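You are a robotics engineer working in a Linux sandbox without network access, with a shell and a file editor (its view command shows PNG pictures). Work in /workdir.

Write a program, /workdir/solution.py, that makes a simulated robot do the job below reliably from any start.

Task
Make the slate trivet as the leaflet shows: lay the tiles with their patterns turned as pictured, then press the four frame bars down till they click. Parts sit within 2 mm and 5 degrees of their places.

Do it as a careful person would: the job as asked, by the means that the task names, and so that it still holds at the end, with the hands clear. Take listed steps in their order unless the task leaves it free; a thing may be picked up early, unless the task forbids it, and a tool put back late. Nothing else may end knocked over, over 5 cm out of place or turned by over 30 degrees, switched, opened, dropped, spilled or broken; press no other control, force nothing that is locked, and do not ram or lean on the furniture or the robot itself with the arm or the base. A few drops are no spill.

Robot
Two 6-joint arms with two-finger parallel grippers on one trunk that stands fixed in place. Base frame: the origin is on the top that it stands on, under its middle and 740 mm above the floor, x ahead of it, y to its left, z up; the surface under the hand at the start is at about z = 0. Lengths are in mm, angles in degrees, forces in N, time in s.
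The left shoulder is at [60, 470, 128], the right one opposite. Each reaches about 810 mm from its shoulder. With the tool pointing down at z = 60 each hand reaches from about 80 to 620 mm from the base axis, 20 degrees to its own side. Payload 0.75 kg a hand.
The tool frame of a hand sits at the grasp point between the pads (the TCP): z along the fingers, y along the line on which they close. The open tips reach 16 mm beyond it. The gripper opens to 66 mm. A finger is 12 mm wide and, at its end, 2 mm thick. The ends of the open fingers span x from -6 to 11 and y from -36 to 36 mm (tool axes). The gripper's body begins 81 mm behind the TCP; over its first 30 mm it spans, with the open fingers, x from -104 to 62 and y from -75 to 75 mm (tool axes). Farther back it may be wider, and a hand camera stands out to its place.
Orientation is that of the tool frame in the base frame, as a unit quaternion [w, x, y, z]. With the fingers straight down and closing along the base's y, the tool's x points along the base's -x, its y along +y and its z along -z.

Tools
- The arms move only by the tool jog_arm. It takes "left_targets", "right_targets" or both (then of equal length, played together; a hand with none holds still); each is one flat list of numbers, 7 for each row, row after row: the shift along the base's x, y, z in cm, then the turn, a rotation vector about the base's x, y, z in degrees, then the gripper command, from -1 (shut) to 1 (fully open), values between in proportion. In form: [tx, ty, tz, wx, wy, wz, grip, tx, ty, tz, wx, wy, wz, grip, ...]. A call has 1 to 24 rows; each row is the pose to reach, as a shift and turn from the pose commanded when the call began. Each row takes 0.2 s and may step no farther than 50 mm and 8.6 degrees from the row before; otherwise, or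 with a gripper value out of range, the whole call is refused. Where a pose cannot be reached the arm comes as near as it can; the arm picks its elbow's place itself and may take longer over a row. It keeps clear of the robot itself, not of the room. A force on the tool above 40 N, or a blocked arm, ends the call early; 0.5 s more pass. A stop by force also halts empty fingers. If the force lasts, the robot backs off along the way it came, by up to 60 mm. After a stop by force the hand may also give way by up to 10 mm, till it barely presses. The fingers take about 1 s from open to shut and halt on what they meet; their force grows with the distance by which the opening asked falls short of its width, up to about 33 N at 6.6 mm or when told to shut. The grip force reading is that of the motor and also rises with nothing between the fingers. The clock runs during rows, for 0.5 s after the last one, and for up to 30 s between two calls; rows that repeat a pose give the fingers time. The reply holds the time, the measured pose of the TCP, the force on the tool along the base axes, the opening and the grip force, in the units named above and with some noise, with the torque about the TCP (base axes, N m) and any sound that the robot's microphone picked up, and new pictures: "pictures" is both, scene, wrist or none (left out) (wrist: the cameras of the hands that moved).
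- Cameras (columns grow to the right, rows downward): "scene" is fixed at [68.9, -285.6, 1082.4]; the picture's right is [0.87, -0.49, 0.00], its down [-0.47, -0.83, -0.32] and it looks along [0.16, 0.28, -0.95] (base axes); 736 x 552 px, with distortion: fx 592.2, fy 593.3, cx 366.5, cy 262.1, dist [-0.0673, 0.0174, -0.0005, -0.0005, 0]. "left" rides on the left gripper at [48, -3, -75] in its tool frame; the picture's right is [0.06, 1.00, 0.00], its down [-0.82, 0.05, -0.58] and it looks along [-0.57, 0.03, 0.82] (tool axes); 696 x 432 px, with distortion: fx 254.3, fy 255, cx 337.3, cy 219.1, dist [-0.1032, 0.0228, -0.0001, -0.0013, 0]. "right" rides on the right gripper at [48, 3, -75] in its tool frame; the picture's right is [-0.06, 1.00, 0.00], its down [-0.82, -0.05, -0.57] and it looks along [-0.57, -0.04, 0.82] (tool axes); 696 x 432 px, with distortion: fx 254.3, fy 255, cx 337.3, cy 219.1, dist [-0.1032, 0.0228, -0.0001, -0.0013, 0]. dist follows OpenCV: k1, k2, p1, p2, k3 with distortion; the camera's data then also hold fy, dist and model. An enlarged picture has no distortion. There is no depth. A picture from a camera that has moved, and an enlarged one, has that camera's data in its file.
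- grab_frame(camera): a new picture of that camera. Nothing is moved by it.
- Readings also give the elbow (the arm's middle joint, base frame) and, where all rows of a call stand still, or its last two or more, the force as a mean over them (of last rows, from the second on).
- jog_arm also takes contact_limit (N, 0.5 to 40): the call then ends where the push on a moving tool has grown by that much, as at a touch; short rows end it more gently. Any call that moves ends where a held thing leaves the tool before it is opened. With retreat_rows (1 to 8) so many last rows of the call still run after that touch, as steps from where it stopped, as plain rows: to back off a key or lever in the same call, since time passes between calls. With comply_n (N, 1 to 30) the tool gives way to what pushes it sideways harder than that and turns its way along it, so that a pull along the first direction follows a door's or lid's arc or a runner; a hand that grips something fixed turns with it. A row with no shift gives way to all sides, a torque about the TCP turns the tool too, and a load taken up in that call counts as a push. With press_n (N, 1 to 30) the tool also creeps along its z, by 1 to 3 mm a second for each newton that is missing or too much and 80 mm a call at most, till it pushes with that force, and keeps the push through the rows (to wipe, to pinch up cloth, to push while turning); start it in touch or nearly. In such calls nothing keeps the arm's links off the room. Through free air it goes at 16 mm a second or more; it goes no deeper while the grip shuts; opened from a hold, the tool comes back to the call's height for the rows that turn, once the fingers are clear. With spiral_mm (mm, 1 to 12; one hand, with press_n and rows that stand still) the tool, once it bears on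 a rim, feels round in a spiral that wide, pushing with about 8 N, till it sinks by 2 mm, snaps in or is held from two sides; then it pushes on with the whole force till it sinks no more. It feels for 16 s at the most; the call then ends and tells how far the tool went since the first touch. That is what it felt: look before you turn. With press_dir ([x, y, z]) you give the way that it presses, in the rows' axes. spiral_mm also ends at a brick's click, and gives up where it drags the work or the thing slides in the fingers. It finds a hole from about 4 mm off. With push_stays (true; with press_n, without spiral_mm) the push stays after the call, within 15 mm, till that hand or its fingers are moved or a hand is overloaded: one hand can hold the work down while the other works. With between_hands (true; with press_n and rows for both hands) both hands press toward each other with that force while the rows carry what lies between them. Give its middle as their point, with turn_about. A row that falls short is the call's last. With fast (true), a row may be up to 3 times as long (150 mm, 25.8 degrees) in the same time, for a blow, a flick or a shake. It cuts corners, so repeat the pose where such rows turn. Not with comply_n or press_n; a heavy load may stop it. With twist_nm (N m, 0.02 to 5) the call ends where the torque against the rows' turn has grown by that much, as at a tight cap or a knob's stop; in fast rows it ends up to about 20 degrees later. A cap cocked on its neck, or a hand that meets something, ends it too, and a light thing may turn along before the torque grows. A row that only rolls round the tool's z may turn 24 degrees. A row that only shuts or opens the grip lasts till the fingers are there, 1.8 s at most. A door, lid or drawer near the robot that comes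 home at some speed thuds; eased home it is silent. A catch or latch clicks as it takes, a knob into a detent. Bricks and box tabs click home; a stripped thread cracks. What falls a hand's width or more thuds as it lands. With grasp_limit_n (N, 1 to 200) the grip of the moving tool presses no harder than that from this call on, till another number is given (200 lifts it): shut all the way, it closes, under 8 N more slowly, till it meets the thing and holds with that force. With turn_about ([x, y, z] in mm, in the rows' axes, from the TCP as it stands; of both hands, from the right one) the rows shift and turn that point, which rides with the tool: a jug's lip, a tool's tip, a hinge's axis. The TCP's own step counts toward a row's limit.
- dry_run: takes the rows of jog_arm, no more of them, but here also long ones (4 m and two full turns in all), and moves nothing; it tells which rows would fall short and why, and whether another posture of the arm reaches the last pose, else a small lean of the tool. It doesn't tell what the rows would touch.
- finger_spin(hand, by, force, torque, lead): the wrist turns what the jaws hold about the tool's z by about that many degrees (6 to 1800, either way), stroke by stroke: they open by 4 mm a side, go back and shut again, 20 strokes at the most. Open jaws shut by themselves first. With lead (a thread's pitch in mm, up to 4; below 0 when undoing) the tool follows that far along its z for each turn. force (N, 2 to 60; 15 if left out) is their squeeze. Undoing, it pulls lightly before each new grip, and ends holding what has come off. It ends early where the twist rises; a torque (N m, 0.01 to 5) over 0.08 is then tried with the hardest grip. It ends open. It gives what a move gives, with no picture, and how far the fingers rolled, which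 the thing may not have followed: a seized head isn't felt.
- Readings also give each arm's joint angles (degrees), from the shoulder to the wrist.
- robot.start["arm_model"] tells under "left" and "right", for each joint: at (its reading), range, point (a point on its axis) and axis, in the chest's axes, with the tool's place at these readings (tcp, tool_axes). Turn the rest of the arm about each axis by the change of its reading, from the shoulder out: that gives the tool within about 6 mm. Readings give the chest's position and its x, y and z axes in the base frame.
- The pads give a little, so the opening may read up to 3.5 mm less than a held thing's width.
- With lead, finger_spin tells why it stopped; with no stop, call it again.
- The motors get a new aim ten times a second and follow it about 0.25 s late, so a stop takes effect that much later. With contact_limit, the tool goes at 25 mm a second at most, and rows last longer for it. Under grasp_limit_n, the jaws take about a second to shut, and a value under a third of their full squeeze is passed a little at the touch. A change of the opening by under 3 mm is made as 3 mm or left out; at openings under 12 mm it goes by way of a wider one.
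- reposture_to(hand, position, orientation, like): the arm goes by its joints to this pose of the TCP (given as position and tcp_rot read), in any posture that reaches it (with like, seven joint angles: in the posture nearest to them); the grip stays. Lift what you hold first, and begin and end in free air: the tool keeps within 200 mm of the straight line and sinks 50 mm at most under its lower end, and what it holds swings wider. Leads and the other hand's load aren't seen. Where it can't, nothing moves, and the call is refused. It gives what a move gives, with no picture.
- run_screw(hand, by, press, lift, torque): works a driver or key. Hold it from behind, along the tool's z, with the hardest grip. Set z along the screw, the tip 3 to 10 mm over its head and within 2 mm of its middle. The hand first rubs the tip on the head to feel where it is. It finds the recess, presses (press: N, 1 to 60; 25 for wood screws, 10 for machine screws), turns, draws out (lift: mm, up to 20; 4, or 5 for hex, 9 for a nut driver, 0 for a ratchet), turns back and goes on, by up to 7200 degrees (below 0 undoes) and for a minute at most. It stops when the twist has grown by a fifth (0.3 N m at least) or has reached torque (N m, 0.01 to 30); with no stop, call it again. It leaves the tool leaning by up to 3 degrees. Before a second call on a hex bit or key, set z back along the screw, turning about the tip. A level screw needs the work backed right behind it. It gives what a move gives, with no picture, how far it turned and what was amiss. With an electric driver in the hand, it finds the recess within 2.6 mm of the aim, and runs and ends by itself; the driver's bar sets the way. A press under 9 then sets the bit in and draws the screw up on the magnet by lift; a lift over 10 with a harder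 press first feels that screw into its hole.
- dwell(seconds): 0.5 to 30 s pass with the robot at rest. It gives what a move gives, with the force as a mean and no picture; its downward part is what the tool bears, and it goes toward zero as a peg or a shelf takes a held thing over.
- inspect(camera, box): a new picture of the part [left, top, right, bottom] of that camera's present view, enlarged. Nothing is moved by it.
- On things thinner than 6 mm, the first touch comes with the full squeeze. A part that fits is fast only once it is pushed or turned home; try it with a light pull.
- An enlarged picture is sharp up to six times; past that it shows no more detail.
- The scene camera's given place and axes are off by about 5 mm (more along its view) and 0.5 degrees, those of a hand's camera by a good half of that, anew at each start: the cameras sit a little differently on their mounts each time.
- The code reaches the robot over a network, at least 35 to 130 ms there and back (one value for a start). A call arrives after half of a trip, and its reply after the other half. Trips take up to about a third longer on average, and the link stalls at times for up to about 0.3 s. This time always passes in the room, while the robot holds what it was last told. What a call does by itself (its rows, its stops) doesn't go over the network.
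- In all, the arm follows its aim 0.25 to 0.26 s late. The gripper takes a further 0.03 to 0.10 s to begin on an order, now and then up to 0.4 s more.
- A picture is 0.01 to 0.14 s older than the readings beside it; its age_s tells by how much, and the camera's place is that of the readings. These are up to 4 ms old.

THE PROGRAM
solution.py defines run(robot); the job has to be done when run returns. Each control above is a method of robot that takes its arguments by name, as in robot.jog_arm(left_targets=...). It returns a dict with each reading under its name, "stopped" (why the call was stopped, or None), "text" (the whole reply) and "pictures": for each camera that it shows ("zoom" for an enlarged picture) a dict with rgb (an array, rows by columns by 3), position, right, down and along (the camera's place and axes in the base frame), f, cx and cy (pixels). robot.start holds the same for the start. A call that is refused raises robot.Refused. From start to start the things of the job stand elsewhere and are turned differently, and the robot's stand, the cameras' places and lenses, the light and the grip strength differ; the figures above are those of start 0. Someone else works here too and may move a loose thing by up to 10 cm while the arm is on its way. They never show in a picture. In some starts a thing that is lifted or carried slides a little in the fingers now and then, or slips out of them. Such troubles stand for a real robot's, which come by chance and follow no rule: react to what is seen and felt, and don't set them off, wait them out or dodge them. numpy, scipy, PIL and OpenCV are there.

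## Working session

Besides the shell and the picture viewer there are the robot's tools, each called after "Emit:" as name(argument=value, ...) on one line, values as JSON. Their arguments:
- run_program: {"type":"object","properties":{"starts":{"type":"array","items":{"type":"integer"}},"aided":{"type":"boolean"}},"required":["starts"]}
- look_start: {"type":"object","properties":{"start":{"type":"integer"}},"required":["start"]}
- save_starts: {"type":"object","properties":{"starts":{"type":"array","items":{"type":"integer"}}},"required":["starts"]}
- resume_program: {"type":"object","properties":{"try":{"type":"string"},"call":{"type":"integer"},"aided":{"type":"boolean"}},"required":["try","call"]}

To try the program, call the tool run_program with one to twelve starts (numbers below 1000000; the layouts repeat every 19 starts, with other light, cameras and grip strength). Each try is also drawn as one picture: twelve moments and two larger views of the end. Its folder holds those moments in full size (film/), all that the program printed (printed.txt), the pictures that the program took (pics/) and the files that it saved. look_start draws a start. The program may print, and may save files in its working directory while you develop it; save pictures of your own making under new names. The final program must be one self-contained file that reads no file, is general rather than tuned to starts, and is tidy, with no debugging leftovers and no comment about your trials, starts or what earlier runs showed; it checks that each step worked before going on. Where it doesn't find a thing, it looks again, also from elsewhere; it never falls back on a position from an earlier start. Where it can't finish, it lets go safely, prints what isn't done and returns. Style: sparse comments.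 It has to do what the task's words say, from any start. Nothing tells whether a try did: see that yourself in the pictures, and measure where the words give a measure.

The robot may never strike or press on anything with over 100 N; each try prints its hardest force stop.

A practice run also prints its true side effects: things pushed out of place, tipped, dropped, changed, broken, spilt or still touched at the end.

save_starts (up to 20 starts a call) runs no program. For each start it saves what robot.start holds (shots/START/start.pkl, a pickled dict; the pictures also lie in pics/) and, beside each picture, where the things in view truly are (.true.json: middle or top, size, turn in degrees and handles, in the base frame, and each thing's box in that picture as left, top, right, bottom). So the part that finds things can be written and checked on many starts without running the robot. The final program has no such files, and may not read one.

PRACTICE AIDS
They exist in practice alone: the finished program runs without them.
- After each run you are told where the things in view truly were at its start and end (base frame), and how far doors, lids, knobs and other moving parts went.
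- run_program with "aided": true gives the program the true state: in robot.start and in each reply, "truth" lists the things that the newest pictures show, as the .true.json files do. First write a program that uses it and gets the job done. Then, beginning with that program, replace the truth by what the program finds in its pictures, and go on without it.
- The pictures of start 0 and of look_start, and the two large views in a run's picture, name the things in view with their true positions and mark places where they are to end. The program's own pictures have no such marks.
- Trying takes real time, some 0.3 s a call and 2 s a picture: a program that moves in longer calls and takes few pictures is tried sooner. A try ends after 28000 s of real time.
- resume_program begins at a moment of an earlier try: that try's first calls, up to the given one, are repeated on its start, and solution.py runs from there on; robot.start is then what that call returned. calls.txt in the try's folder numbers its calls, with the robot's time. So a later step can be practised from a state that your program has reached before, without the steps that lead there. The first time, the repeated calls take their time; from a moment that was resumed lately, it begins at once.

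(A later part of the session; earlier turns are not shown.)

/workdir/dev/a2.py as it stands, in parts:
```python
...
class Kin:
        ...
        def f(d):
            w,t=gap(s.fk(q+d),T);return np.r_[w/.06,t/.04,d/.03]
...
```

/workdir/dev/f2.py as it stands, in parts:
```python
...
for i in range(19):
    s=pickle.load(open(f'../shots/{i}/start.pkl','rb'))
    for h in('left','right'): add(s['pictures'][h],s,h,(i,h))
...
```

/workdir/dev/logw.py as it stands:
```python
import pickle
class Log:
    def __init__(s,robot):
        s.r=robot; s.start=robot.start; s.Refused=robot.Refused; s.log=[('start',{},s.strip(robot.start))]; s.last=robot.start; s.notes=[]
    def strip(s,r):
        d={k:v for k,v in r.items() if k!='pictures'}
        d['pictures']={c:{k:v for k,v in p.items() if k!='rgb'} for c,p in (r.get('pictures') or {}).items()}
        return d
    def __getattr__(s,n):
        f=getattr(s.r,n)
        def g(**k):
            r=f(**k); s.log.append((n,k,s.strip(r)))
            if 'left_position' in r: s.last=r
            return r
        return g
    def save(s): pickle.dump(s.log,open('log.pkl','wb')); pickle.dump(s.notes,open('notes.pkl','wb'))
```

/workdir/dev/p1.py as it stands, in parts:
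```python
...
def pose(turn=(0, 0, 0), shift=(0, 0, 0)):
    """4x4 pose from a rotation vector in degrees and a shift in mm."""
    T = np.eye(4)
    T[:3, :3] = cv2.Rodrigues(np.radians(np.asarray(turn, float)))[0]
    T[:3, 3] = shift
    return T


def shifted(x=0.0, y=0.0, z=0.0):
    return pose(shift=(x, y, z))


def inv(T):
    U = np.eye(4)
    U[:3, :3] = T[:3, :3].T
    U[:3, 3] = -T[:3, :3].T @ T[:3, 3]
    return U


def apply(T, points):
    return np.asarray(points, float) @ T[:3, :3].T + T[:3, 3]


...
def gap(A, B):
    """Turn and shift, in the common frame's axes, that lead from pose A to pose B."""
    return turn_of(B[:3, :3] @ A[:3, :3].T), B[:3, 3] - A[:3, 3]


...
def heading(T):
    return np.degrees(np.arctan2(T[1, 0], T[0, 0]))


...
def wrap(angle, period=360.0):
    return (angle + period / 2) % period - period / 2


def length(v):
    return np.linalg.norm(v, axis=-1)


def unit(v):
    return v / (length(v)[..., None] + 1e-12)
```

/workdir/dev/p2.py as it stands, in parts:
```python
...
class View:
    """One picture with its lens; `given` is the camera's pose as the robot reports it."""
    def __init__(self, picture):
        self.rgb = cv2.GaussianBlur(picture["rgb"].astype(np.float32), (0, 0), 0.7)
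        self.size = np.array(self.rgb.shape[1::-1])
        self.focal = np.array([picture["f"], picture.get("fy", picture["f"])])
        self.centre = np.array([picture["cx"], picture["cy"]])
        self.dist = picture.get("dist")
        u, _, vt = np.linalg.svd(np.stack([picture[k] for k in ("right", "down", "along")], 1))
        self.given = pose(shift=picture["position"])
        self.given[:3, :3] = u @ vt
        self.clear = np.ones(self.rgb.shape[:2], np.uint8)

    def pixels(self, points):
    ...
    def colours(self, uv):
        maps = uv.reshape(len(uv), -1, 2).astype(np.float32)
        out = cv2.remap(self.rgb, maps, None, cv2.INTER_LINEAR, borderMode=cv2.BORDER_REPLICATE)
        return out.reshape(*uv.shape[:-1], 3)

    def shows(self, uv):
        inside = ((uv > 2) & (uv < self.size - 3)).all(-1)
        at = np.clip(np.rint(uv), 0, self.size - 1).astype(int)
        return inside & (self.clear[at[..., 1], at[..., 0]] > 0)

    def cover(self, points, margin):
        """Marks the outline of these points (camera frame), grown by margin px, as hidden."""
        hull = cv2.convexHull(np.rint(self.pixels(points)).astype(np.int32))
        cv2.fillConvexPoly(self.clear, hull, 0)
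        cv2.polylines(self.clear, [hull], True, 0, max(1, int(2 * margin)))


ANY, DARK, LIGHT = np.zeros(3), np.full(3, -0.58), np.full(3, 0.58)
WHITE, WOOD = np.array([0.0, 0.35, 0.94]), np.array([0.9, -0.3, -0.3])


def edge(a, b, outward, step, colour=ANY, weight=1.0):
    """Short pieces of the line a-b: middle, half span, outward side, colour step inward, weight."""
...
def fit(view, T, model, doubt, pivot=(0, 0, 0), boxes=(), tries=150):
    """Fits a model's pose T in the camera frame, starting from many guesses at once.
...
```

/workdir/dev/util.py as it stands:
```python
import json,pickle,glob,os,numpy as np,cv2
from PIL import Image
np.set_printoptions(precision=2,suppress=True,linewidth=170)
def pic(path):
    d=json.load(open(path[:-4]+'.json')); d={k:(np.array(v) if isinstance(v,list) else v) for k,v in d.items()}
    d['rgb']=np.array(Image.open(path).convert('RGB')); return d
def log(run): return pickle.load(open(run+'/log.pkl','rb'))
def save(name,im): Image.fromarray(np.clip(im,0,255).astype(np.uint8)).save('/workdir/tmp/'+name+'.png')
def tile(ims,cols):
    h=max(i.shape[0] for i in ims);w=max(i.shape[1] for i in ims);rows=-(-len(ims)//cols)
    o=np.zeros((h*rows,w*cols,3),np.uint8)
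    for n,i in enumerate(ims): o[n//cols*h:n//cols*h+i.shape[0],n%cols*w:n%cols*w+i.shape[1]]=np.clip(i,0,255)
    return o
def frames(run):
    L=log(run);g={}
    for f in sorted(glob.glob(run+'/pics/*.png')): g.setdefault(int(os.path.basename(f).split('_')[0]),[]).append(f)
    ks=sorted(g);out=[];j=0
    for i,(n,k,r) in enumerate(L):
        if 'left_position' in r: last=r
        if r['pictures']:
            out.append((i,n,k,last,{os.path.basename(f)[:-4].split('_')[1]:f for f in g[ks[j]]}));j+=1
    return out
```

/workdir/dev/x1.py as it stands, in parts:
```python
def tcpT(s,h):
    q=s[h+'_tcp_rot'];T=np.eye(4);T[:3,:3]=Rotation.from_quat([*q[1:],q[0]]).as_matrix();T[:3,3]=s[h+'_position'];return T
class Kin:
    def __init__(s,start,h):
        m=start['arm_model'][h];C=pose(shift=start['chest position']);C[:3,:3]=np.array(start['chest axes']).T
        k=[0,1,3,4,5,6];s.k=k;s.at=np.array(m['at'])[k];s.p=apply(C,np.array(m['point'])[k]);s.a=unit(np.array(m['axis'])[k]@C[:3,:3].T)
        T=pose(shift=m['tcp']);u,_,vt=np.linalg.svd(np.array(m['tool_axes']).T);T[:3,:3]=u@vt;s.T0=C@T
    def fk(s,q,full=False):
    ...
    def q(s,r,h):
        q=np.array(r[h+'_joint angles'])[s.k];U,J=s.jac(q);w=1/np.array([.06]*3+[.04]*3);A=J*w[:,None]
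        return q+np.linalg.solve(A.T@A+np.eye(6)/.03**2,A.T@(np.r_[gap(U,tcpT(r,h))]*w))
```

View /workdir/tmp/a.png

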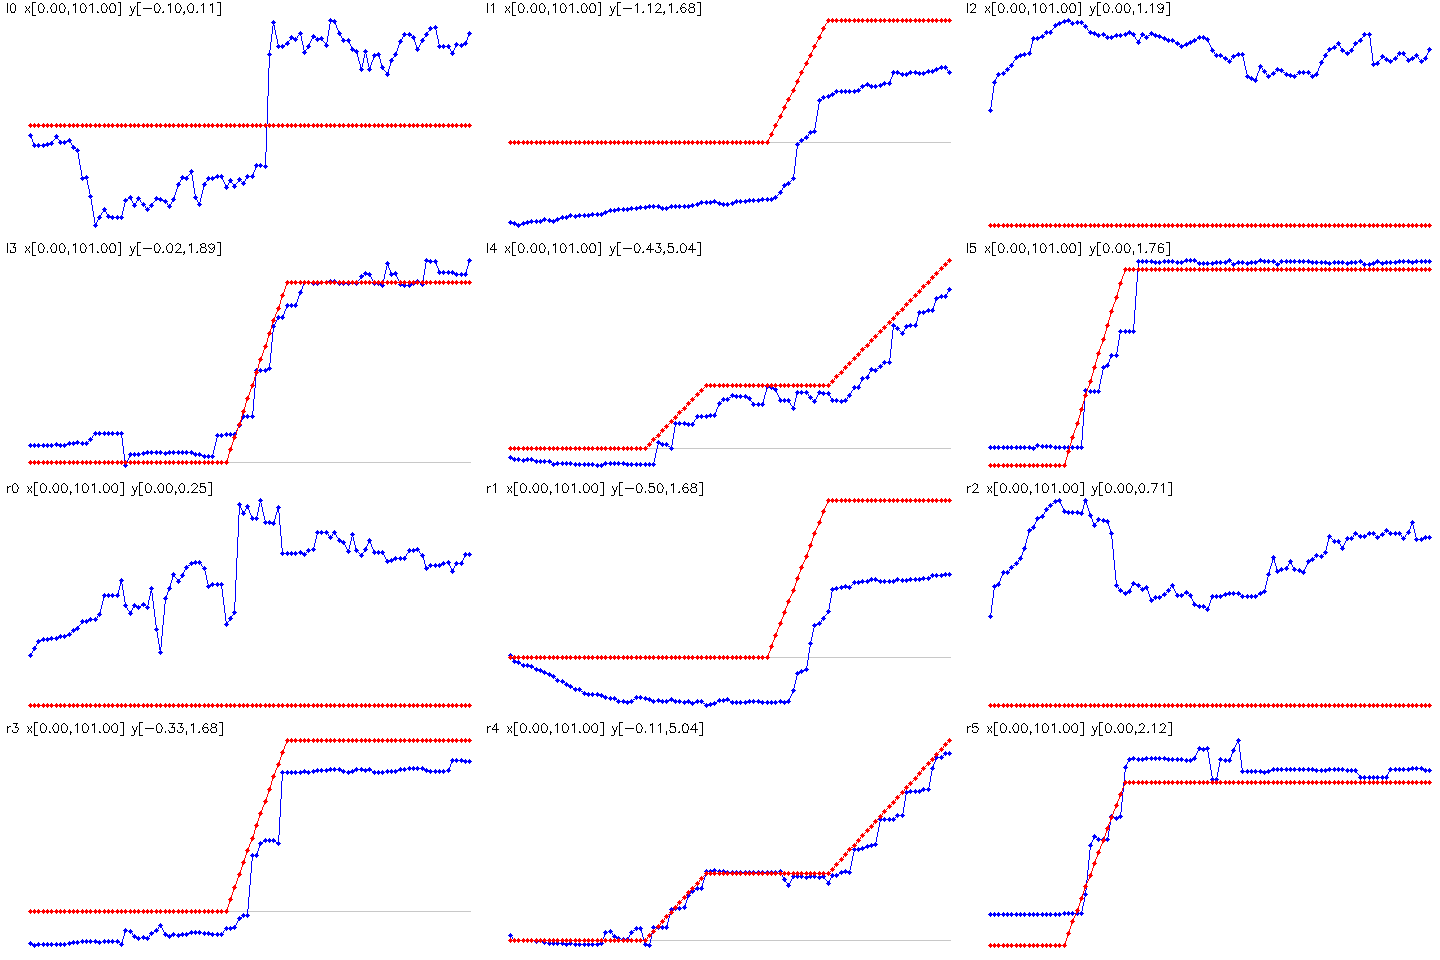

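```bash
cd /workdir/dev; python3 - <<'E'
from util import *
ims=[]
for i in range(19):
    s=pickle.load(open(f'../shots/{i}/start.pkl','rb'));p=s['pictures']['scene']
    print(i,np.round(p['position']),round(p['f']),end=' | ')
    a=cv2.resize(p['rgb'],(368,276),interpolation=cv2.INTER_AREA);cv2.putText(a,str(i),(5,20),0,.7,(255,0,0),2);ims.append(a)
save('a',tile(ims,5))
E
```

```text
0 [  69. -286. 1082.] 592 | 1 [-246.  546.  841.] 628 | 2 [-350.  582.  714.] 713 | 3 [   5.  100. 1059.] 610 | 4 [  -4. -323. 1024.] 603 | 5 [ -800. -1398.  1565.] 713 | 6 [  39. -109. 1131.] 617 | 7 [ -34.  -70. 1052.] 682 | 8 [-145. -143. 1451.] 713 | 9 [  92.   38. 1118.] 676 | 10 [-114. -251. 1408.] 713 | 11 [ -84.  127. 1060.] 671 | 12 [ -76.  235. 1071.] 631 | 13 [ -39.  241. 1100.] 474 | 14 [-401. -624.  653.] 614 | 15 [  16. -362. 1066.] 648 | 16 [ -20. -181. 1051.] 713 | 17 [   2.  -45. 1102.] 690 | 18 [  78. -121. 1117.] 713 | 
```

View /workdir/tmp/a.png

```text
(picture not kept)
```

```bash
cd /workdir/dev; cat > e2.py <<'E'
def run(robot):
    rb=Log(robot)
    try: main(rb)
    finally: rb.save()
def main(rb):
    for g in (1,0.4,-0.5,-1):
        rb.jog_arm(left_targets=[0,0,0,0,0,0,g]*6,right_targets=[0,0,0,0,0,0,g]*6,pictures='wrist')
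    for box in ([0,0,696,150],[0,0,348,300],[100,0,596,200]):
        r=rb.inspect(camera='left',box=box);p=r['pictures']['zoom'];print(p['rgb'].shape,{k:v for k,v in p.items() if k!='rgb'})
E
cat p1.py x1.py logw.py e2.py > ../solution.py
```

```text
(no output)
```

Emit:
run_program(starts=[3], aided=true)

```text
start 3: the program ran to its end; ended at 8 s after 7 calls; force stops 0; side effects: none; picture: runs/009_start3/film.png
truly, at the start (base frame, mm): corner tile middle [323.0, 130.0, 17.0], turned 2.0 degrees; rust tile middle [243.0, 212.0, 17.0], turned -93.0 degrees; rust tile middle [457.0, -316.0, 13.0], turned -161.0 degrees; corner tile middle [339.0, -232.0, 17.0], turned 1.0 degrees; gray tile middle [403.0, 212.0, 17.0], turned -87.0 degrees; half sun tile middle [242.0, -217.0, 17.0], turned 36.0 degrees; half sun tile middle [243.0, 130.0, 17.0], turned -89.0 degrees; gray tile middle [270.0, -465.0, 5.0], turned -99.0 degrees; corner tile middle [448.0, -393.0, 16.0], turned 4.0 degrees; rust tile middle [431.0, 145.0, 17.0], turned 77.0 degrees; rust tile middle [428.0, -241.0, 17.0], turned 12.0 degrees; corner tile middle [323.0, 212.0, 17.0], turned -86.0 degrees; long frame bar middle [173.0, 90.0, 18.0], turned -90.0 degrees; long frame bar middle [151.0, -200.0, 18.0], turned -91.0 degrees; short frame bar middle [392.0, 289.0, 18.0], turned 75.0 degrees; short frame bar middle [262.0, -385.0, 18.0], turned 88.0 degrees
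truly, at the end (base frame, mm): corner tile middle [323.0, 130.0, 17.0], turned 2.0 degrees; rust tile middle [243.0, 212.0, 17.0], turned -93.0 degrees; rust tile middle [457.0, -316.0, 13.0], turned -161.0 degrees; corner tile middle [339.0, -232.0, 17.0], turned 1.0 degrees; gray tile middle [403.0, 212.0, 17.0], turned -87.0 degrees; half sun tile middle [242.0, -217.0, 17.0], turned 36.0 degrees; half sun tile middle [243.0, 130.0, 17.0], turned -89.0 degrees; gray tile middle [270.0, -465.0, 5.0], turned -99.0 degrees; corner tile middle [448.0, -393.0, 16.0], turned 4.0 degrees; rust tile middle [431.0, 145.0, 17.0], turned 77.0 degrees; rust tile middle [428.0, -241.0, 17.0], turned 12.0 degrees; corner tile middle [323.0, 212.0, 17.0], turned -86.0 degrees; long frame bar middle [173.0, 90.0, 18.0], turned -90.0 degrees; long frame bar middle [151.0, -200.0, 18.0], turned -91.0 degrees; short frame bar middle [392.0, 289.0, 18.0], turned 75.0 degrees; short frame bar middle [262.0, -385.0, 18.0], turned 88.0 degrees
(434, 696, 3) {'position': array([294.9,  84.5, 299.9]), 'right': array([-0.0517,  0.9986,  0.0135]), 'down': array([0.8234, 0.035 , 0.5665]), 'along': array([ 0.5651,  0.0403, -0.824 ]), 'f': 225.0, 'cx': 335.5, 'cy': 225.5, 'age_s': 0.035}
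(434, 696, 3) {'position': array([294.9,  84.4, 299.9]), 'right': array([-0.0517,  0.9986,  0.0135]), 'down': array([0.8234, 0.035 , 0.5665]), 'along': array([ 0.5651,  0.0403, -0.824 ]), 'f': 331.3, 'cx': 532.4, 'cy': 315.5, 'age_s': 0.028}
(434, 696, 3) {'position': array([294.9,  84.4, 299.9]), 'right': array([-0.0517,  0.9986,  0.0135]), 'down': array([0.8234, 0.035 , 0.5665]), 'along': array([ 0.5651,  0.0403, -0.824 ]), 'f': 315.3, 'cx': 330.5, 'cy': 316.0, 'age_s': 0.045}
```

```bash
cd /workdir/dev; python3 - <<'E'
from util import *
F=frames('../runs/009_start3')
ims=[pic(f[4]['left'])['rgb'] for f in F[1:5]]+[pic(f[4]['zoom'])['rgb'] for f in F[5:7]]
for a in ims[:4]:
    a[::50,::5]=(255,0,0);a[::5,::50]=(255,0,0)
print([f[3]['left_grip_width'] for f in F]);p=pic(F[1][4]['left']);print({k:v for k,v in p.items() if k!='rgb'})
save('a',tile(ims,2))
E
```

```text
[66.0, 66.0, 45.9, 17.2, 0.0, 0.0, 0.0, 0.0]
{'position': array([295. ,  84.4, 299.5]), 'right': array([-0.05,  1.  ,  0.01]), 'down': array([0.82, 0.04, 0.57]), 'along': array([ 0.57,  0.04, -0.82]), 'f': 254.3, 'cx': 337.3, 'cy': 219.1, 'fy': 255.0, 'dist': array([-0.1 ,  0.02, -0.  , -0.  ,  0.  ]), 'model': 'radial', 'age_s': 0.053}
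```

View /workdir/tmp/a.png

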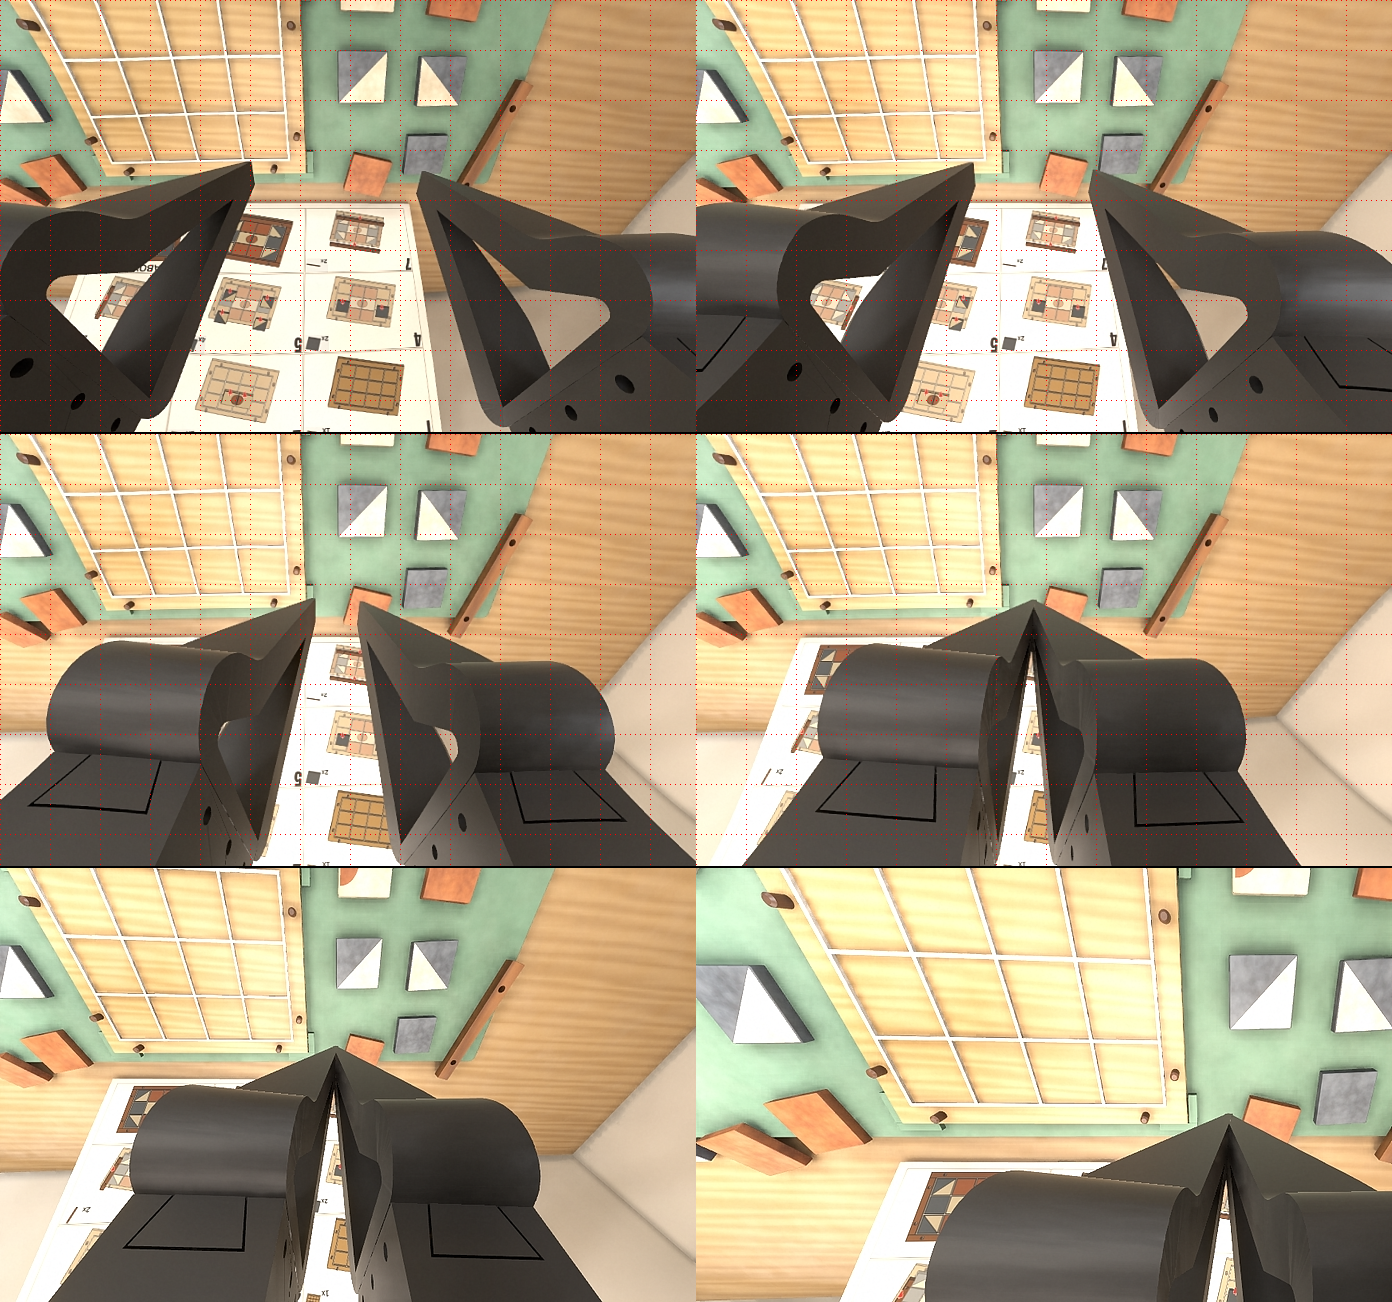

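```bash
cd /workdir/dev; cat > p3.py <<'E'


# ---------------------------------------------------------------- the things
# World frame: origin in the middle of the base's top face, x away from the robot, z up.
# Hand frame: origin between the fingertips, z up the fingers, y along the jaws, camera at -x.

PITCH, RIB_WIDTH, RIB_TOP = 52.0, 2.45, 3.0
BASE = np.array([193.0, 245.0])
MAT_TOP, TABLE_TOP = -8.0, -20.0
PEG_RADIUS, PEG_TOP, HOLE_RADIUS = 3.5, 11.0, 3.8
PEGS = {"short": (50.6, 114.4), "long": (88.45, 86.0)}
HOLES = {"short": 50.6, "long": 86.0}
TILE = np.array([48.0, 48.0, 10.0])
SIZES = {"sun": TILE, "rust": TILE, "gray": TILE, "corner": TILE,
         "short": np.array([157.0, 17.0, 12.0]), "long": np.array([243.0, 17.0, 12.0])}
SIGNS = list(itertools.product((-1, 1), repeat=2))
CORNERS = np.array(list(itertools.product((-0.5, 0.5), repeat=3)))
PEG_FEET = np.array([(a * x, b * y, 0.0) for x, y in PEGS.values() for a, b in SIGNS])


def base_edges(eye):
    found = []
    for axis, (n, m) in enumerate(((3, 4), (4, 3))):
        u, v = np.eye(3)[axis], np.eye(3)[1 - axis]
        for i, j, s in itertools.product(range(n + 1), range(m), (-1, 1)):
            across = (i - n / 2) * PITCH + s * RIB_WIDTH / 2
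            c = u * across + v * (j - (m - 1) / 2) * PITCH + Z * RIB_TOP
            facing = (eye[axis] - across) * s > 0
            found.append(edge(c - 21 * v, c + 21 * v, s * u, 10, WHITE, 0.5 if facing else 1.0))
        for s in (-1, 1):
            c, half = s * u * BASE[axis] / 2, BASE[1 - axis] / 2 - 28
            if (eye - c) @ u * s < 0:
                found.append(edge(c - half * v, c + half * v, s * u, 10, WOOD))
    for foot, s in itertools.product(PEG_FEET, (-1, 1)):
        side = s * unit(np.cross(Z, eye - foot))
        c = foot + side * PEG_RADIUS
        found.append(edge(c + Z, c + 7 * Z, side, 3, DARK))
    return np.vstack(found)


def part_edges(kind, eye):
    half, found = SIZES[kind] / 2, []
    for axis, (a, b) in itertools.product(range(3), SIGNS):
        along, u, v = np.eye(3)[axis], a * np.eye(3)[(axis + 1) % 3], b * np.eye(3)[(axis + 2) % 3]
        c = (u + v) * half
        facing = unit(eye - c) @ u, unit(eye - c) @ v
        if max(facing) > 0.02:
            reach = along * (half - 1.5)
            weight = 1.0 if c[2] * eye[2] > 0 else 0.35
            found.append(edge(c - reach, c + reach, u + v, 5 + half[axis] / 20, ANY, weight))
    if kind in HOLES and abs(unit(eye)[2]) > 0.3:
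        angles = np.radians(np.arange(0, 361, 45))
        rim = np.stack([np.cos(angles), np.sin(angles), 0 * angles], 1) * HOLE_RADIUS * 1.05
        for s, i in itertools.product((-1, 1), range(8)):
            c = np.array([s * HOLES[kind], 0, np.sign(eye[2]) * half[2]])
            found.append(edge(c + rim[i], c + rim[i + 1], unit(rim[i] + rim[i + 1]), 9, DARK))
    return np.vstack(found)


FING = dict(a=5.5, t=2.0, fx=0.3, fy=0.08, ox=0.23, oy=0.4)  # DEV


def finger_edges(opening, F=FING):
    found = []
    for s in (-1, 1):
        far, near = np.array([F["a"], s * opening / 2, 0]), np.array([-F["a"], s * opening / 2, 0])
        outer = near + s * F["t"] * Y
        up_far, up_outer = np.array([F["fx"], s * F["fy"], 1]), np.array([-F["ox"], s * F["oy"], 1])
        found += [edge(near + 0.8 * X, far - 0.8 * X, -Z, 2.4, DARK, 2.0),
                  edge(far + up_far, far + 16 * up_far, X, 3, DARK),
                  edge(outer + up_outer, outer + 19 * up_outer, -X - Z, 3, DARK)]
    return np.vstack(found)


FINGER = np.array([(-5.5, 0, 0), (5.5, 0, 0), (-5.5, 2, 0), (5.5, 2, 0), (-20, 27, 57), (-22, 37, 59),
                   (-20, 0, 60), (22, 1, 56), (15, 1, 70), (-5, 60, 75), (-15, 60, 70)], float)


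def finger_points(points, opening):
    return [(points + Y * opening / 2) * (1, s, 1) for s in (-1, 1)]
E
cat > p4.py <<'E'


# ---------------------------------------------------------------- the arms

class Trouble(Exception):
    """A step did not work out as it should."""


JOINTS = [0, 1, 3, 4, 5, 6]
PLAY = np.array([0.12, 0.6, 0.35, 0.15, 0.2, 0.15])
TIP = shifted(3, 0, 16) @ pose((0, 180, 0))
OPEN = 66.0
# Spread of an arm's unknowns: joint zeros, sag, hand mount, and the robot's pose in the world.
ARM_DOUBT = np.r_[[2.5] * 6, 0.3, 0.3, [0.4] * 3, [1.0] * 3, 0.05, 0.05, 2.0, 30, 30, 1.0]


class Arm:
    """One arm, moved in the world frame through a model that its camera keeps calibrated."""

    def __init__(self, robot, side):
        self.robot, self.side = robot, side
        self.sign = 1 if side == "left" else -1
        model = robot.start["arm_model"][side]
        chest = np.array(robot.start["chest position"])
        self.zero = np.array(model["at"], float)[JOINTS]
        self.limits = np.array(model["range"], float)[JOINTS]
        self.pivots = np.array(model["point"])[JOINTS] + chest
        self.axes = unit(np.array(model["axis"])[JOINTS])
        self.tool = frame(model["tool_axes"], model["tcp"] + chest)
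        self.stand, self.errors, self.sightings = np.eye(4), np.zeros(len(ARM_DOUBT)), []
        self.aim, self.slack, self.grip = self.zero.copy(), np.zeros(6), OPEN
        self.read(robot.start)
        self.mount = inv(self.chain(self.q)[0]) @ View(robot.start["pictures"][side]).given
        self.eye = inv(TIP) @ self.mount

    def chain(self, q):
        """The tool's pose and each joint's pivot and axis, in the robot's frame."""
        T, pivots, axes = np.eye(4), [], []
        for pivot, axis, angle in zip(self.pivots, self.axes, q - self.zero):
            pivots.append(apply(T, pivot))
            axes.append(T[:3, :3] @ axis)
            link = pose(axis * angle)
            link[:3, 3] = pivot - link[:3, :3] @ pivot
            T = T @ link
        return T @ self.tool, np.array(pivots), np.array(axes)

    def jacobian(self, q):
        T, pivots, axes = self.chain(q)
        return T, np.vstack([axes.T, np.radians(np.cross(axes, T[:3, 3] - pivots)).T])

    def placed(self, errors=None):
        """The robot's frame in the world."""
        errors = self.errors if errors is None else errors
        return pose(errors[14:17], errors[17:]) @ self.stand

    def hand(self, q=None, errors=None):
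        q = self.q if q is None else q
        errors = self.errors if errors is None else errors
        upper, fore = np.sin(np.radians(q[1] + 11)), np.cos(np.radians(q[1] + q[2] - 90))
        true = q + errors[:6] + np.r_[0, errors[6] * (upper + fore), errors[7] * fore, 0, 0, 0]
        return self.placed(errors) @ self.chain(true)[0] @ TIP @ pose(errors[8:11], errors[11:14])

    def joints_for(self, tool, q):
        """The joint readings, near q, at which the robot reports this tool pose."""
        for _ in range(4):
            T, J = self.jacobian(q)
            J = J / np.repeat([0.06, 0.04], 3)[:, None]
            miss = np.r_[gap(T, tool)] / np.repeat([0.06, 0.04], 3)
            q = q + np.linalg.solve(J.T @ J + 10 * np.eye(6), J.T @ miss)
        return q

    def read(self, reply):
        w, *xyz = reply[self.side + "_tcp_rot"]
        tool = frame(Rotation.from_quat([*xyz, w]).as_matrix().T, reply[self.side + "_position"])
        self.q = self.joints_for(tool, np.array(reply[self.side + "_joint angles"], float)[JOINTS])
        self.opening = reply[self.side + "_grip_width"]
        self.force = np.array(reply[self.side + "_force"])

    def solve(self, T, q=None):
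        """Joints that put the hand at T, or None if it is out of reach."""
        robot = self.placed()
        if q is None:
            out = apply(inv(robot), apply(T, 200 * Z)) - self.pivots[1]
            bearing = -self.sign * np.degrees(np.arctan2(out[1], out[0]))
            q = np.array([bearing, 20, 80, 0, 80, wrap(bearing + self.sign * heading(T))])
        for _ in range(25):
            turn, shift = gap(self.hand(q), T)
            if length(turn) < 0.01 and length(shift) < 0.03:
                inside = (q > self.limits[:, 0] + 6) & (q < self.limits[:, 1] - 6)
                return q if inside.all() and q[2] > 30 else None
            J = self.jacobian(q + self.errors[:6])[1]
            tip = robot[:3, :3].T @ (shift + np.cross(np.radians(turn), T[:3, :3] @ (3, 0, 16)))
            step = np.linalg.solve(J.T @ J + 1e-3 * np.eye(6), J.T @ np.r_[turn @ robot[:3, :3], tip])
            q = q + step * min(1, 20 / abs(step).max())
        return None

    def line(self, start, end, step=25.0):
        """Joints along the straight way between two postures."""
        a, b = self.hand(start)[:3, 3], self.hand(end)[:3, 3]
        count = int(max(length(b - a) / step, abs(end - start).max() / 6)) + 1
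        way = []
        for t in np.arange(1, count) / count:
            q = start + t * (end - start)
            T = self.hand(q)
            T[:3, 3] = a + t * (b - a)
            straight = self.solve(T, q)
            way.append(q if straight is None else straight)
        return way + [end]

    def send(self, aims, **options):
        """Commands these joints, one row each; returns the last reply."""
        rows, last = [], self.aim
        for aim in aims:
            turn, shift = gap(self.chain(last)[0], self.chain(aim)[0])
            count = int(max(length(turn) / 8, length(shift) / 45)) + 1
            rows += list(np.linspace(last, aim, count + 1)[1:])
            last = aim
        for first in range(0, len(rows), 20):
            start, targets = self.chain(self.aim)[0], []
            for aim in rows[first:first + 20]:
                turn, shift = gap(start, self.chain(aim)[0])
                targets += [*(shift / 10), *turn, self.grip / 33 - 1]
                self.aim = aim
            reply = self.robot.jog_arm(**{self.side + "_targets": [float(v) for v in targets]}, **options)
            self.read(reply)
            if reply["stopped"]:
                self.aim, self.slack = self.q.copy(), np.zeros(6)
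                break
        return reply

    def follow(self, way, rest=True):
        """Runs through these joints, leading each one by its friction."""
        bias, last, aims = self.aim - self.q - self.slack, self.q, []
        for q in way:
            self.slack = np.clip(self.slack + 4 * (q - last), -PLAY, PLAY)
            aims.append(q + bias + self.slack)
            last = q
        if rest:
            aims += [aims[-1], aims[-1], aims[-1] - self.slack]
            self.slack = np.zeros(6)
        return self.send(aims)

    def go(self, T, within=3.0, rounds=4, step=25.0, rest=True):
        """Moves the hand straight to T and corrects until it is within so many mm."""
        goal = self.solve(T)
        if goal is None:
            raise Trouble("a pose is out of reach")
        for _ in range(rounds):
            self.follow(self.line(self.q, goal, step), rest)
            turn, shift = gap(self.hand(), T)
            if length(shift) < within and length(turn) < within:
                break

    def set_grip(self, opening, **options):
        self.grip = float(np.clip(opening, 0, OPEN))
        return self.send([self.aim] * 2, **options)

    def look(self, box=None):
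        """A picture from the hand's camera; its `pose` is the camera's place in the world."""
        if box is None:
            picture = self.robot.grab_frame(camera=self.side)["pictures"][self.side]
        else:
            picture = self.robot.inspect(camera=self.side, box=[int(v) for v in box])["pictures"]["zoom"]
        view = View(picture)
        self.q = view.q = self.joints_for(view.given @ inv(self.mount), self.q)
        view.pose = self.hand() @ self.eye
        for finger in finger_points(FINGER, self.opening):
            view.cover(apply(inv(self.eye), finger), 0.012 * view.focal[0])
        return view

    def find_fingers(self):
        """Measures where the camera really sits from the open fingertips."""
        view = self.look((200, 110, 480, 284))
        view.clear[:] = 1
        found = fit(view, inv(self.mount) @ TIP, lambda eye: finger_edges(self.opening),
                    [0.3, 0.3, 0.3, 3.5, 3.5, 3.5], tries=600)
        if found.support > 0.8:
            self.eye = inv(found.T)
        return found

    def learn(self, view, base):
        """Refines the arm's model from a fit of the base in one of its pictures."""
        self.sightings = self.sightings[:4] + self.sightings[4:][-9:]
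        noise = np.hypot(base.spread / 2, np.repeat([0.12, 0.35], 3))
        self.sightings.append((view.q, inv(base.T) @ inv(self.eye), noise))

        def misses(errors):
            return np.concatenate([np.r_[gap(self.hand(q, errors), seen)] / noise
                                   for q, seen, noise in self.sightings])

        for _ in range(3 if len(self.sightings) < 5 else 1):
            miss = misses(self.errors)
            J = np.stack([misses(self.errors + d) - miss for d in np.diag(ARM_DOUBT * 1e-3)], 1) / 1e-3
            weight = 1 / (1 + (miss / 3) ** 2) if len(self.sightings) > 4 else np.ones(len(miss))
            self.errors = self.errors - ARM_DOUBT * np.linalg.solve(
                (J.T * weight) @ J + np.eye(J.shape[1]), (J.T * weight) @ miss + self.errors / ARM_DOUBT)
        view.pose = self.hand(view.q) @ self.eye
E
python3 - <<'E'
import re
s=open('p1.py').read()
s=s.replace('''def inv(T):''','''def frame(axes, origin):
    """The pose whose x, y and z axes are nearest to those given."""
    u, _, vt = np.linalg.svd(np.array(axes, float).T)
    T = pose(shift=origin)
    T[:3, :3] = u @ vt
    return T


def inv(T):''');open('p1.py','w').write(s)
s=open('p2.py').read()
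s=s.replace('''        u, _, vt = np.linalg.svd(np.stack([picture[k] for k in ("right", "down", "along")], 1))
        self.given = pose(shift=picture["position"])
        self.given[:3, :3] = u @ vt
''','''        self.given = frame([picture[k] for k in ("right", "down", "along")], picture["position"])
        self.pose, self.q = self.given, None
''')
s=s.replace('''

ANY, DARK''','''
    def flat(self, xs, ys, z):
        """The plane at height z as seen from above: its colours, and where it shows."""
        grid = np.stack([*np.meshgrid(xs, ys, indexing="ij"), np.full((len(xs), len(ys)), z)], -1)
        points = apply(inv(self.pose), grid)
        uv = self.pixels(points)
        return self.colours(uv), self.shows(uv) & (points[..., 2] > 0.4 * length(points))


ANY, DARK''');open('p2.py','w').write(s)
E
cat > lib.py <<'E'
from util import *
for f in ('p1','p2','p3','p4','p5','p6','p7'):
    if os.path.exists(f'/workdir/dev/{f}.py'): exec(compile(open(f'/workdir/dev/{f}.py').read(),f+'.py','exec'))
def show(v,f,rgb=None):
    a=np.clip(v.rgb,0,255).astype(np.uint8).copy() if rgb is None else rgb
    if not hasattr(f,'dbg'): return a
    pieces,near=f.dbg[0],f.dbg[6]
    for uv,n in zip(v.pixels(apply(f.T,pieces[:,:3])),near):
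        cv2.circle(a,(int(uv[0]*16),int(uv[1]*16)),20,(0,0,255) if n>.15 else (255,0,0),-1,cv2.LINE_AA,4)
    return a
class Fake:
    def __init__(s,i): s.start=pickle.load(open(f'/workdir/shots/{i}/start.pkl','rb'))
def truth(i):
    t={}
    for f in glob.glob(f'/workdir/shots/{i%19}/pics/*.true.json'):
        for a in json.load(open(f))['things']: t[(a['name'],tuple(a['centre']))]=a
    return list(t.values())
E
cat > p5.py <<'E'


# ---------------------------------------------------------------- finding things

def spot_base(view):
    """The wooden base amid the green mat, in the frame of the view's pose; None if unseen."""
    xs, ys = np.arange(0, 660, 3.0), np.arange(-450, 450, 3.0)
    rgb, seen = view.flat(xs, ys, -TABLE_TOP)
    green = (rgb[..., 1] - rgb[..., 0]) / (rgb[..., 1] + rgb[..., 0] + 20)
    green = (np.clip((green - 0.02) / 0.07, -1, 1) * seen).astype(np.float32)
    grid = np.stack([*np.meshgrid(*[np.arange(-60, 61) * 3.0] * 2, indexing="ij"), np.zeros((121, 121))], -1)
    best, place = 0.6, None
    for yaw in range(-12, 13, 3):
        beyond = (abs(apply(pose(-Z * yaw), grid)[..., :2]) - BASE / 2).max(-1)
        ring, rim = (beyond > 0) & (beyond < 20), (beyond < 0) & (beyond > -20)
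        score = cv2.filter2D(green, -1, (ring / ring.sum() - rim / rim.sum()).astype(np.float32))
        i, j = np.unravel_index(score.argmax(), score.shape)
        if score[i, j] > best:
            best, place = score[i, j], pose(Z * yaw, (xs[i], ys[j], -TABLE_TOP))
    print("spot", best)  # DEV
    return place
E
python3 - <<'E'
from lib import *
import time
for i in range(19):
    B=spot_base(View(Fake(i).start['pictures']['scene']));print(i,None if B is None else (B[:3,3],round(heading(B))),end=' ')
rb=Fake(3)
for h in('left','right'):
    a=Arm(rb,h);print(a.eye,a.hand(),a.q);t=time.time()
    for yaw in(0,90,-90,180): print(yaw,a.solve(pose(Z*yaw,(400,a.sign*50,30))))
    print(time.time()-t, a.solve(pose(Z*0,(200,a.sign*350,30))),a.solve(pose(Z*0,(420,a.sign*0,30))))
F=frames('../runs/009_start3');ims=[]
a=Arm(rb,'left');v=View(pic(F[1][4]['left']));f=fit(v,inv(a.eye),lambda e:finger_edges(66),[.3,.3,.3,3.5,3.5,3.5],tries=600);a.eye=inv(f.T);print(f.support,a.eye)
for f in F[1:5]:
    v=View(pic(f[4]['left']))
    for g in finger_points(FINGER,f[3]['left_grip_width']): v.cover(apply(inv(a.eye),g),3)
    im=v.rgb.copy();im[v.clear==0,2]=200;ims.append(im)
save('a',tile(ims,2))
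E
```

```text
spot 1.1195829
0 (array([363., -15.,  20.]), 0) spot 1.3313723
1 (array([282.,   0.,  20.]), 0) spot 1.342301
2 (array([333.,  63.,  20.]), 0) spot 1.2846112
3 (array([339., -51.,  20.]), 0) spot 1.3198712
4 (array([330.,   6.,  20.]), 0) spot 0.99256015
5 (array([312., -42.,  20.]), 0) spot 1.3538136
6 (array([375.,  48.,  20.]), 0) spot 1.4834884
7 (array([378., 108.,  20.]), 0) spot 1.2060741
8 (array([384.,  -6.,  20.]), 0) spot 1.1246004
9 (array([390.,  66.,  20.]), 0) spot 1.1999303
10 (array([384.,   6.,  20.]), 0) spot 1.5750511
11 (array([378.,   6.,  20.]), 0) spot 1.4417568
12 (array([342.,  42.,  20.]), 0) spot 1.3556904
13 (array([285.,  42.,  20.]), 0) spot 1.0792166
14 (array([297.,  12.,  20.]), 0) spot 1.1754607
15 (array([330.,  12.,  20.]), 0) spot 1.1713313
16 (array([375.,  -3.,  20.]), 0) spot 1.2777513
17 (array([330.,  51.,  20.]), 0) spot 1.1011873
18 (array([387.,  42.,  20.]), 0) [[ -0.06   0.82   0.58 -43.47]
 [  1.     0.05   0.04  -3.65]
 [  0.     0.58  -0.82  91.59]
 [  0.     0.     0.     1.  ]] [[  1.     0.01   0.01 337.41]
 [ -0.01   1.    -0.01  88.72]
 [ -0.01   0.01   1.   207.34]
 [  0.     0.     0.     1.  ]] [ 53.61  24.99  55.75   0.18 100.25  53.02]
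0 [50.76 43.05 58.64  0.03 78.33 50.71]
90 [ 50.8   41.99  60.6    0.03  77.38 140.75]
-90 [ 51.22  43.15  58.46  -0.03  78.42 -38.82]
180 [  51.27   42.08   60.43   -0.04   77.46 -128.77]
0.0099029541015625 [ 40.01 -20.73 148.54   0.04  52.22  39.93] None
[[  0.06   0.82   0.58 -44.09]
 [  1.    -0.05  -0.03   3.73]
 [ -0.     0.58  -0.82  91.18]
 [  0.     0.     0.     1.  ]] [[   1.     -0.      0.01  354.61]
 [   0.      1.      0.01 -214.17]
 [  -0.01   -0.01    1.    208.54]
 [   0.      0.      0.      1.  ]] [40.7   7.05 81.85  0.04 92.03 40.43]
0 [50.78 43.1  58.57  0.04 78.36 50.73]
90 [ 51.24  43.2   58.39  -0.03  78.45 -38.8 ]
-90 [ 50.82  42.03  60.54   0.03  77.4  140.77]
180 [  51.28   42.13   60.36   -0.03   77.48 -128.75]
0.0077457427978515625 [ 40.05 -20.68 148.5    0.04  52.21  39.98] None
0.975 [[ -0.06   0.81   0.58 -44.55]
 [  1.     0.05   0.04  -2.45]
 [  0.     0.58  -0.82  90.2 ]
 [  0.     0.     0.     1.  ]]
```

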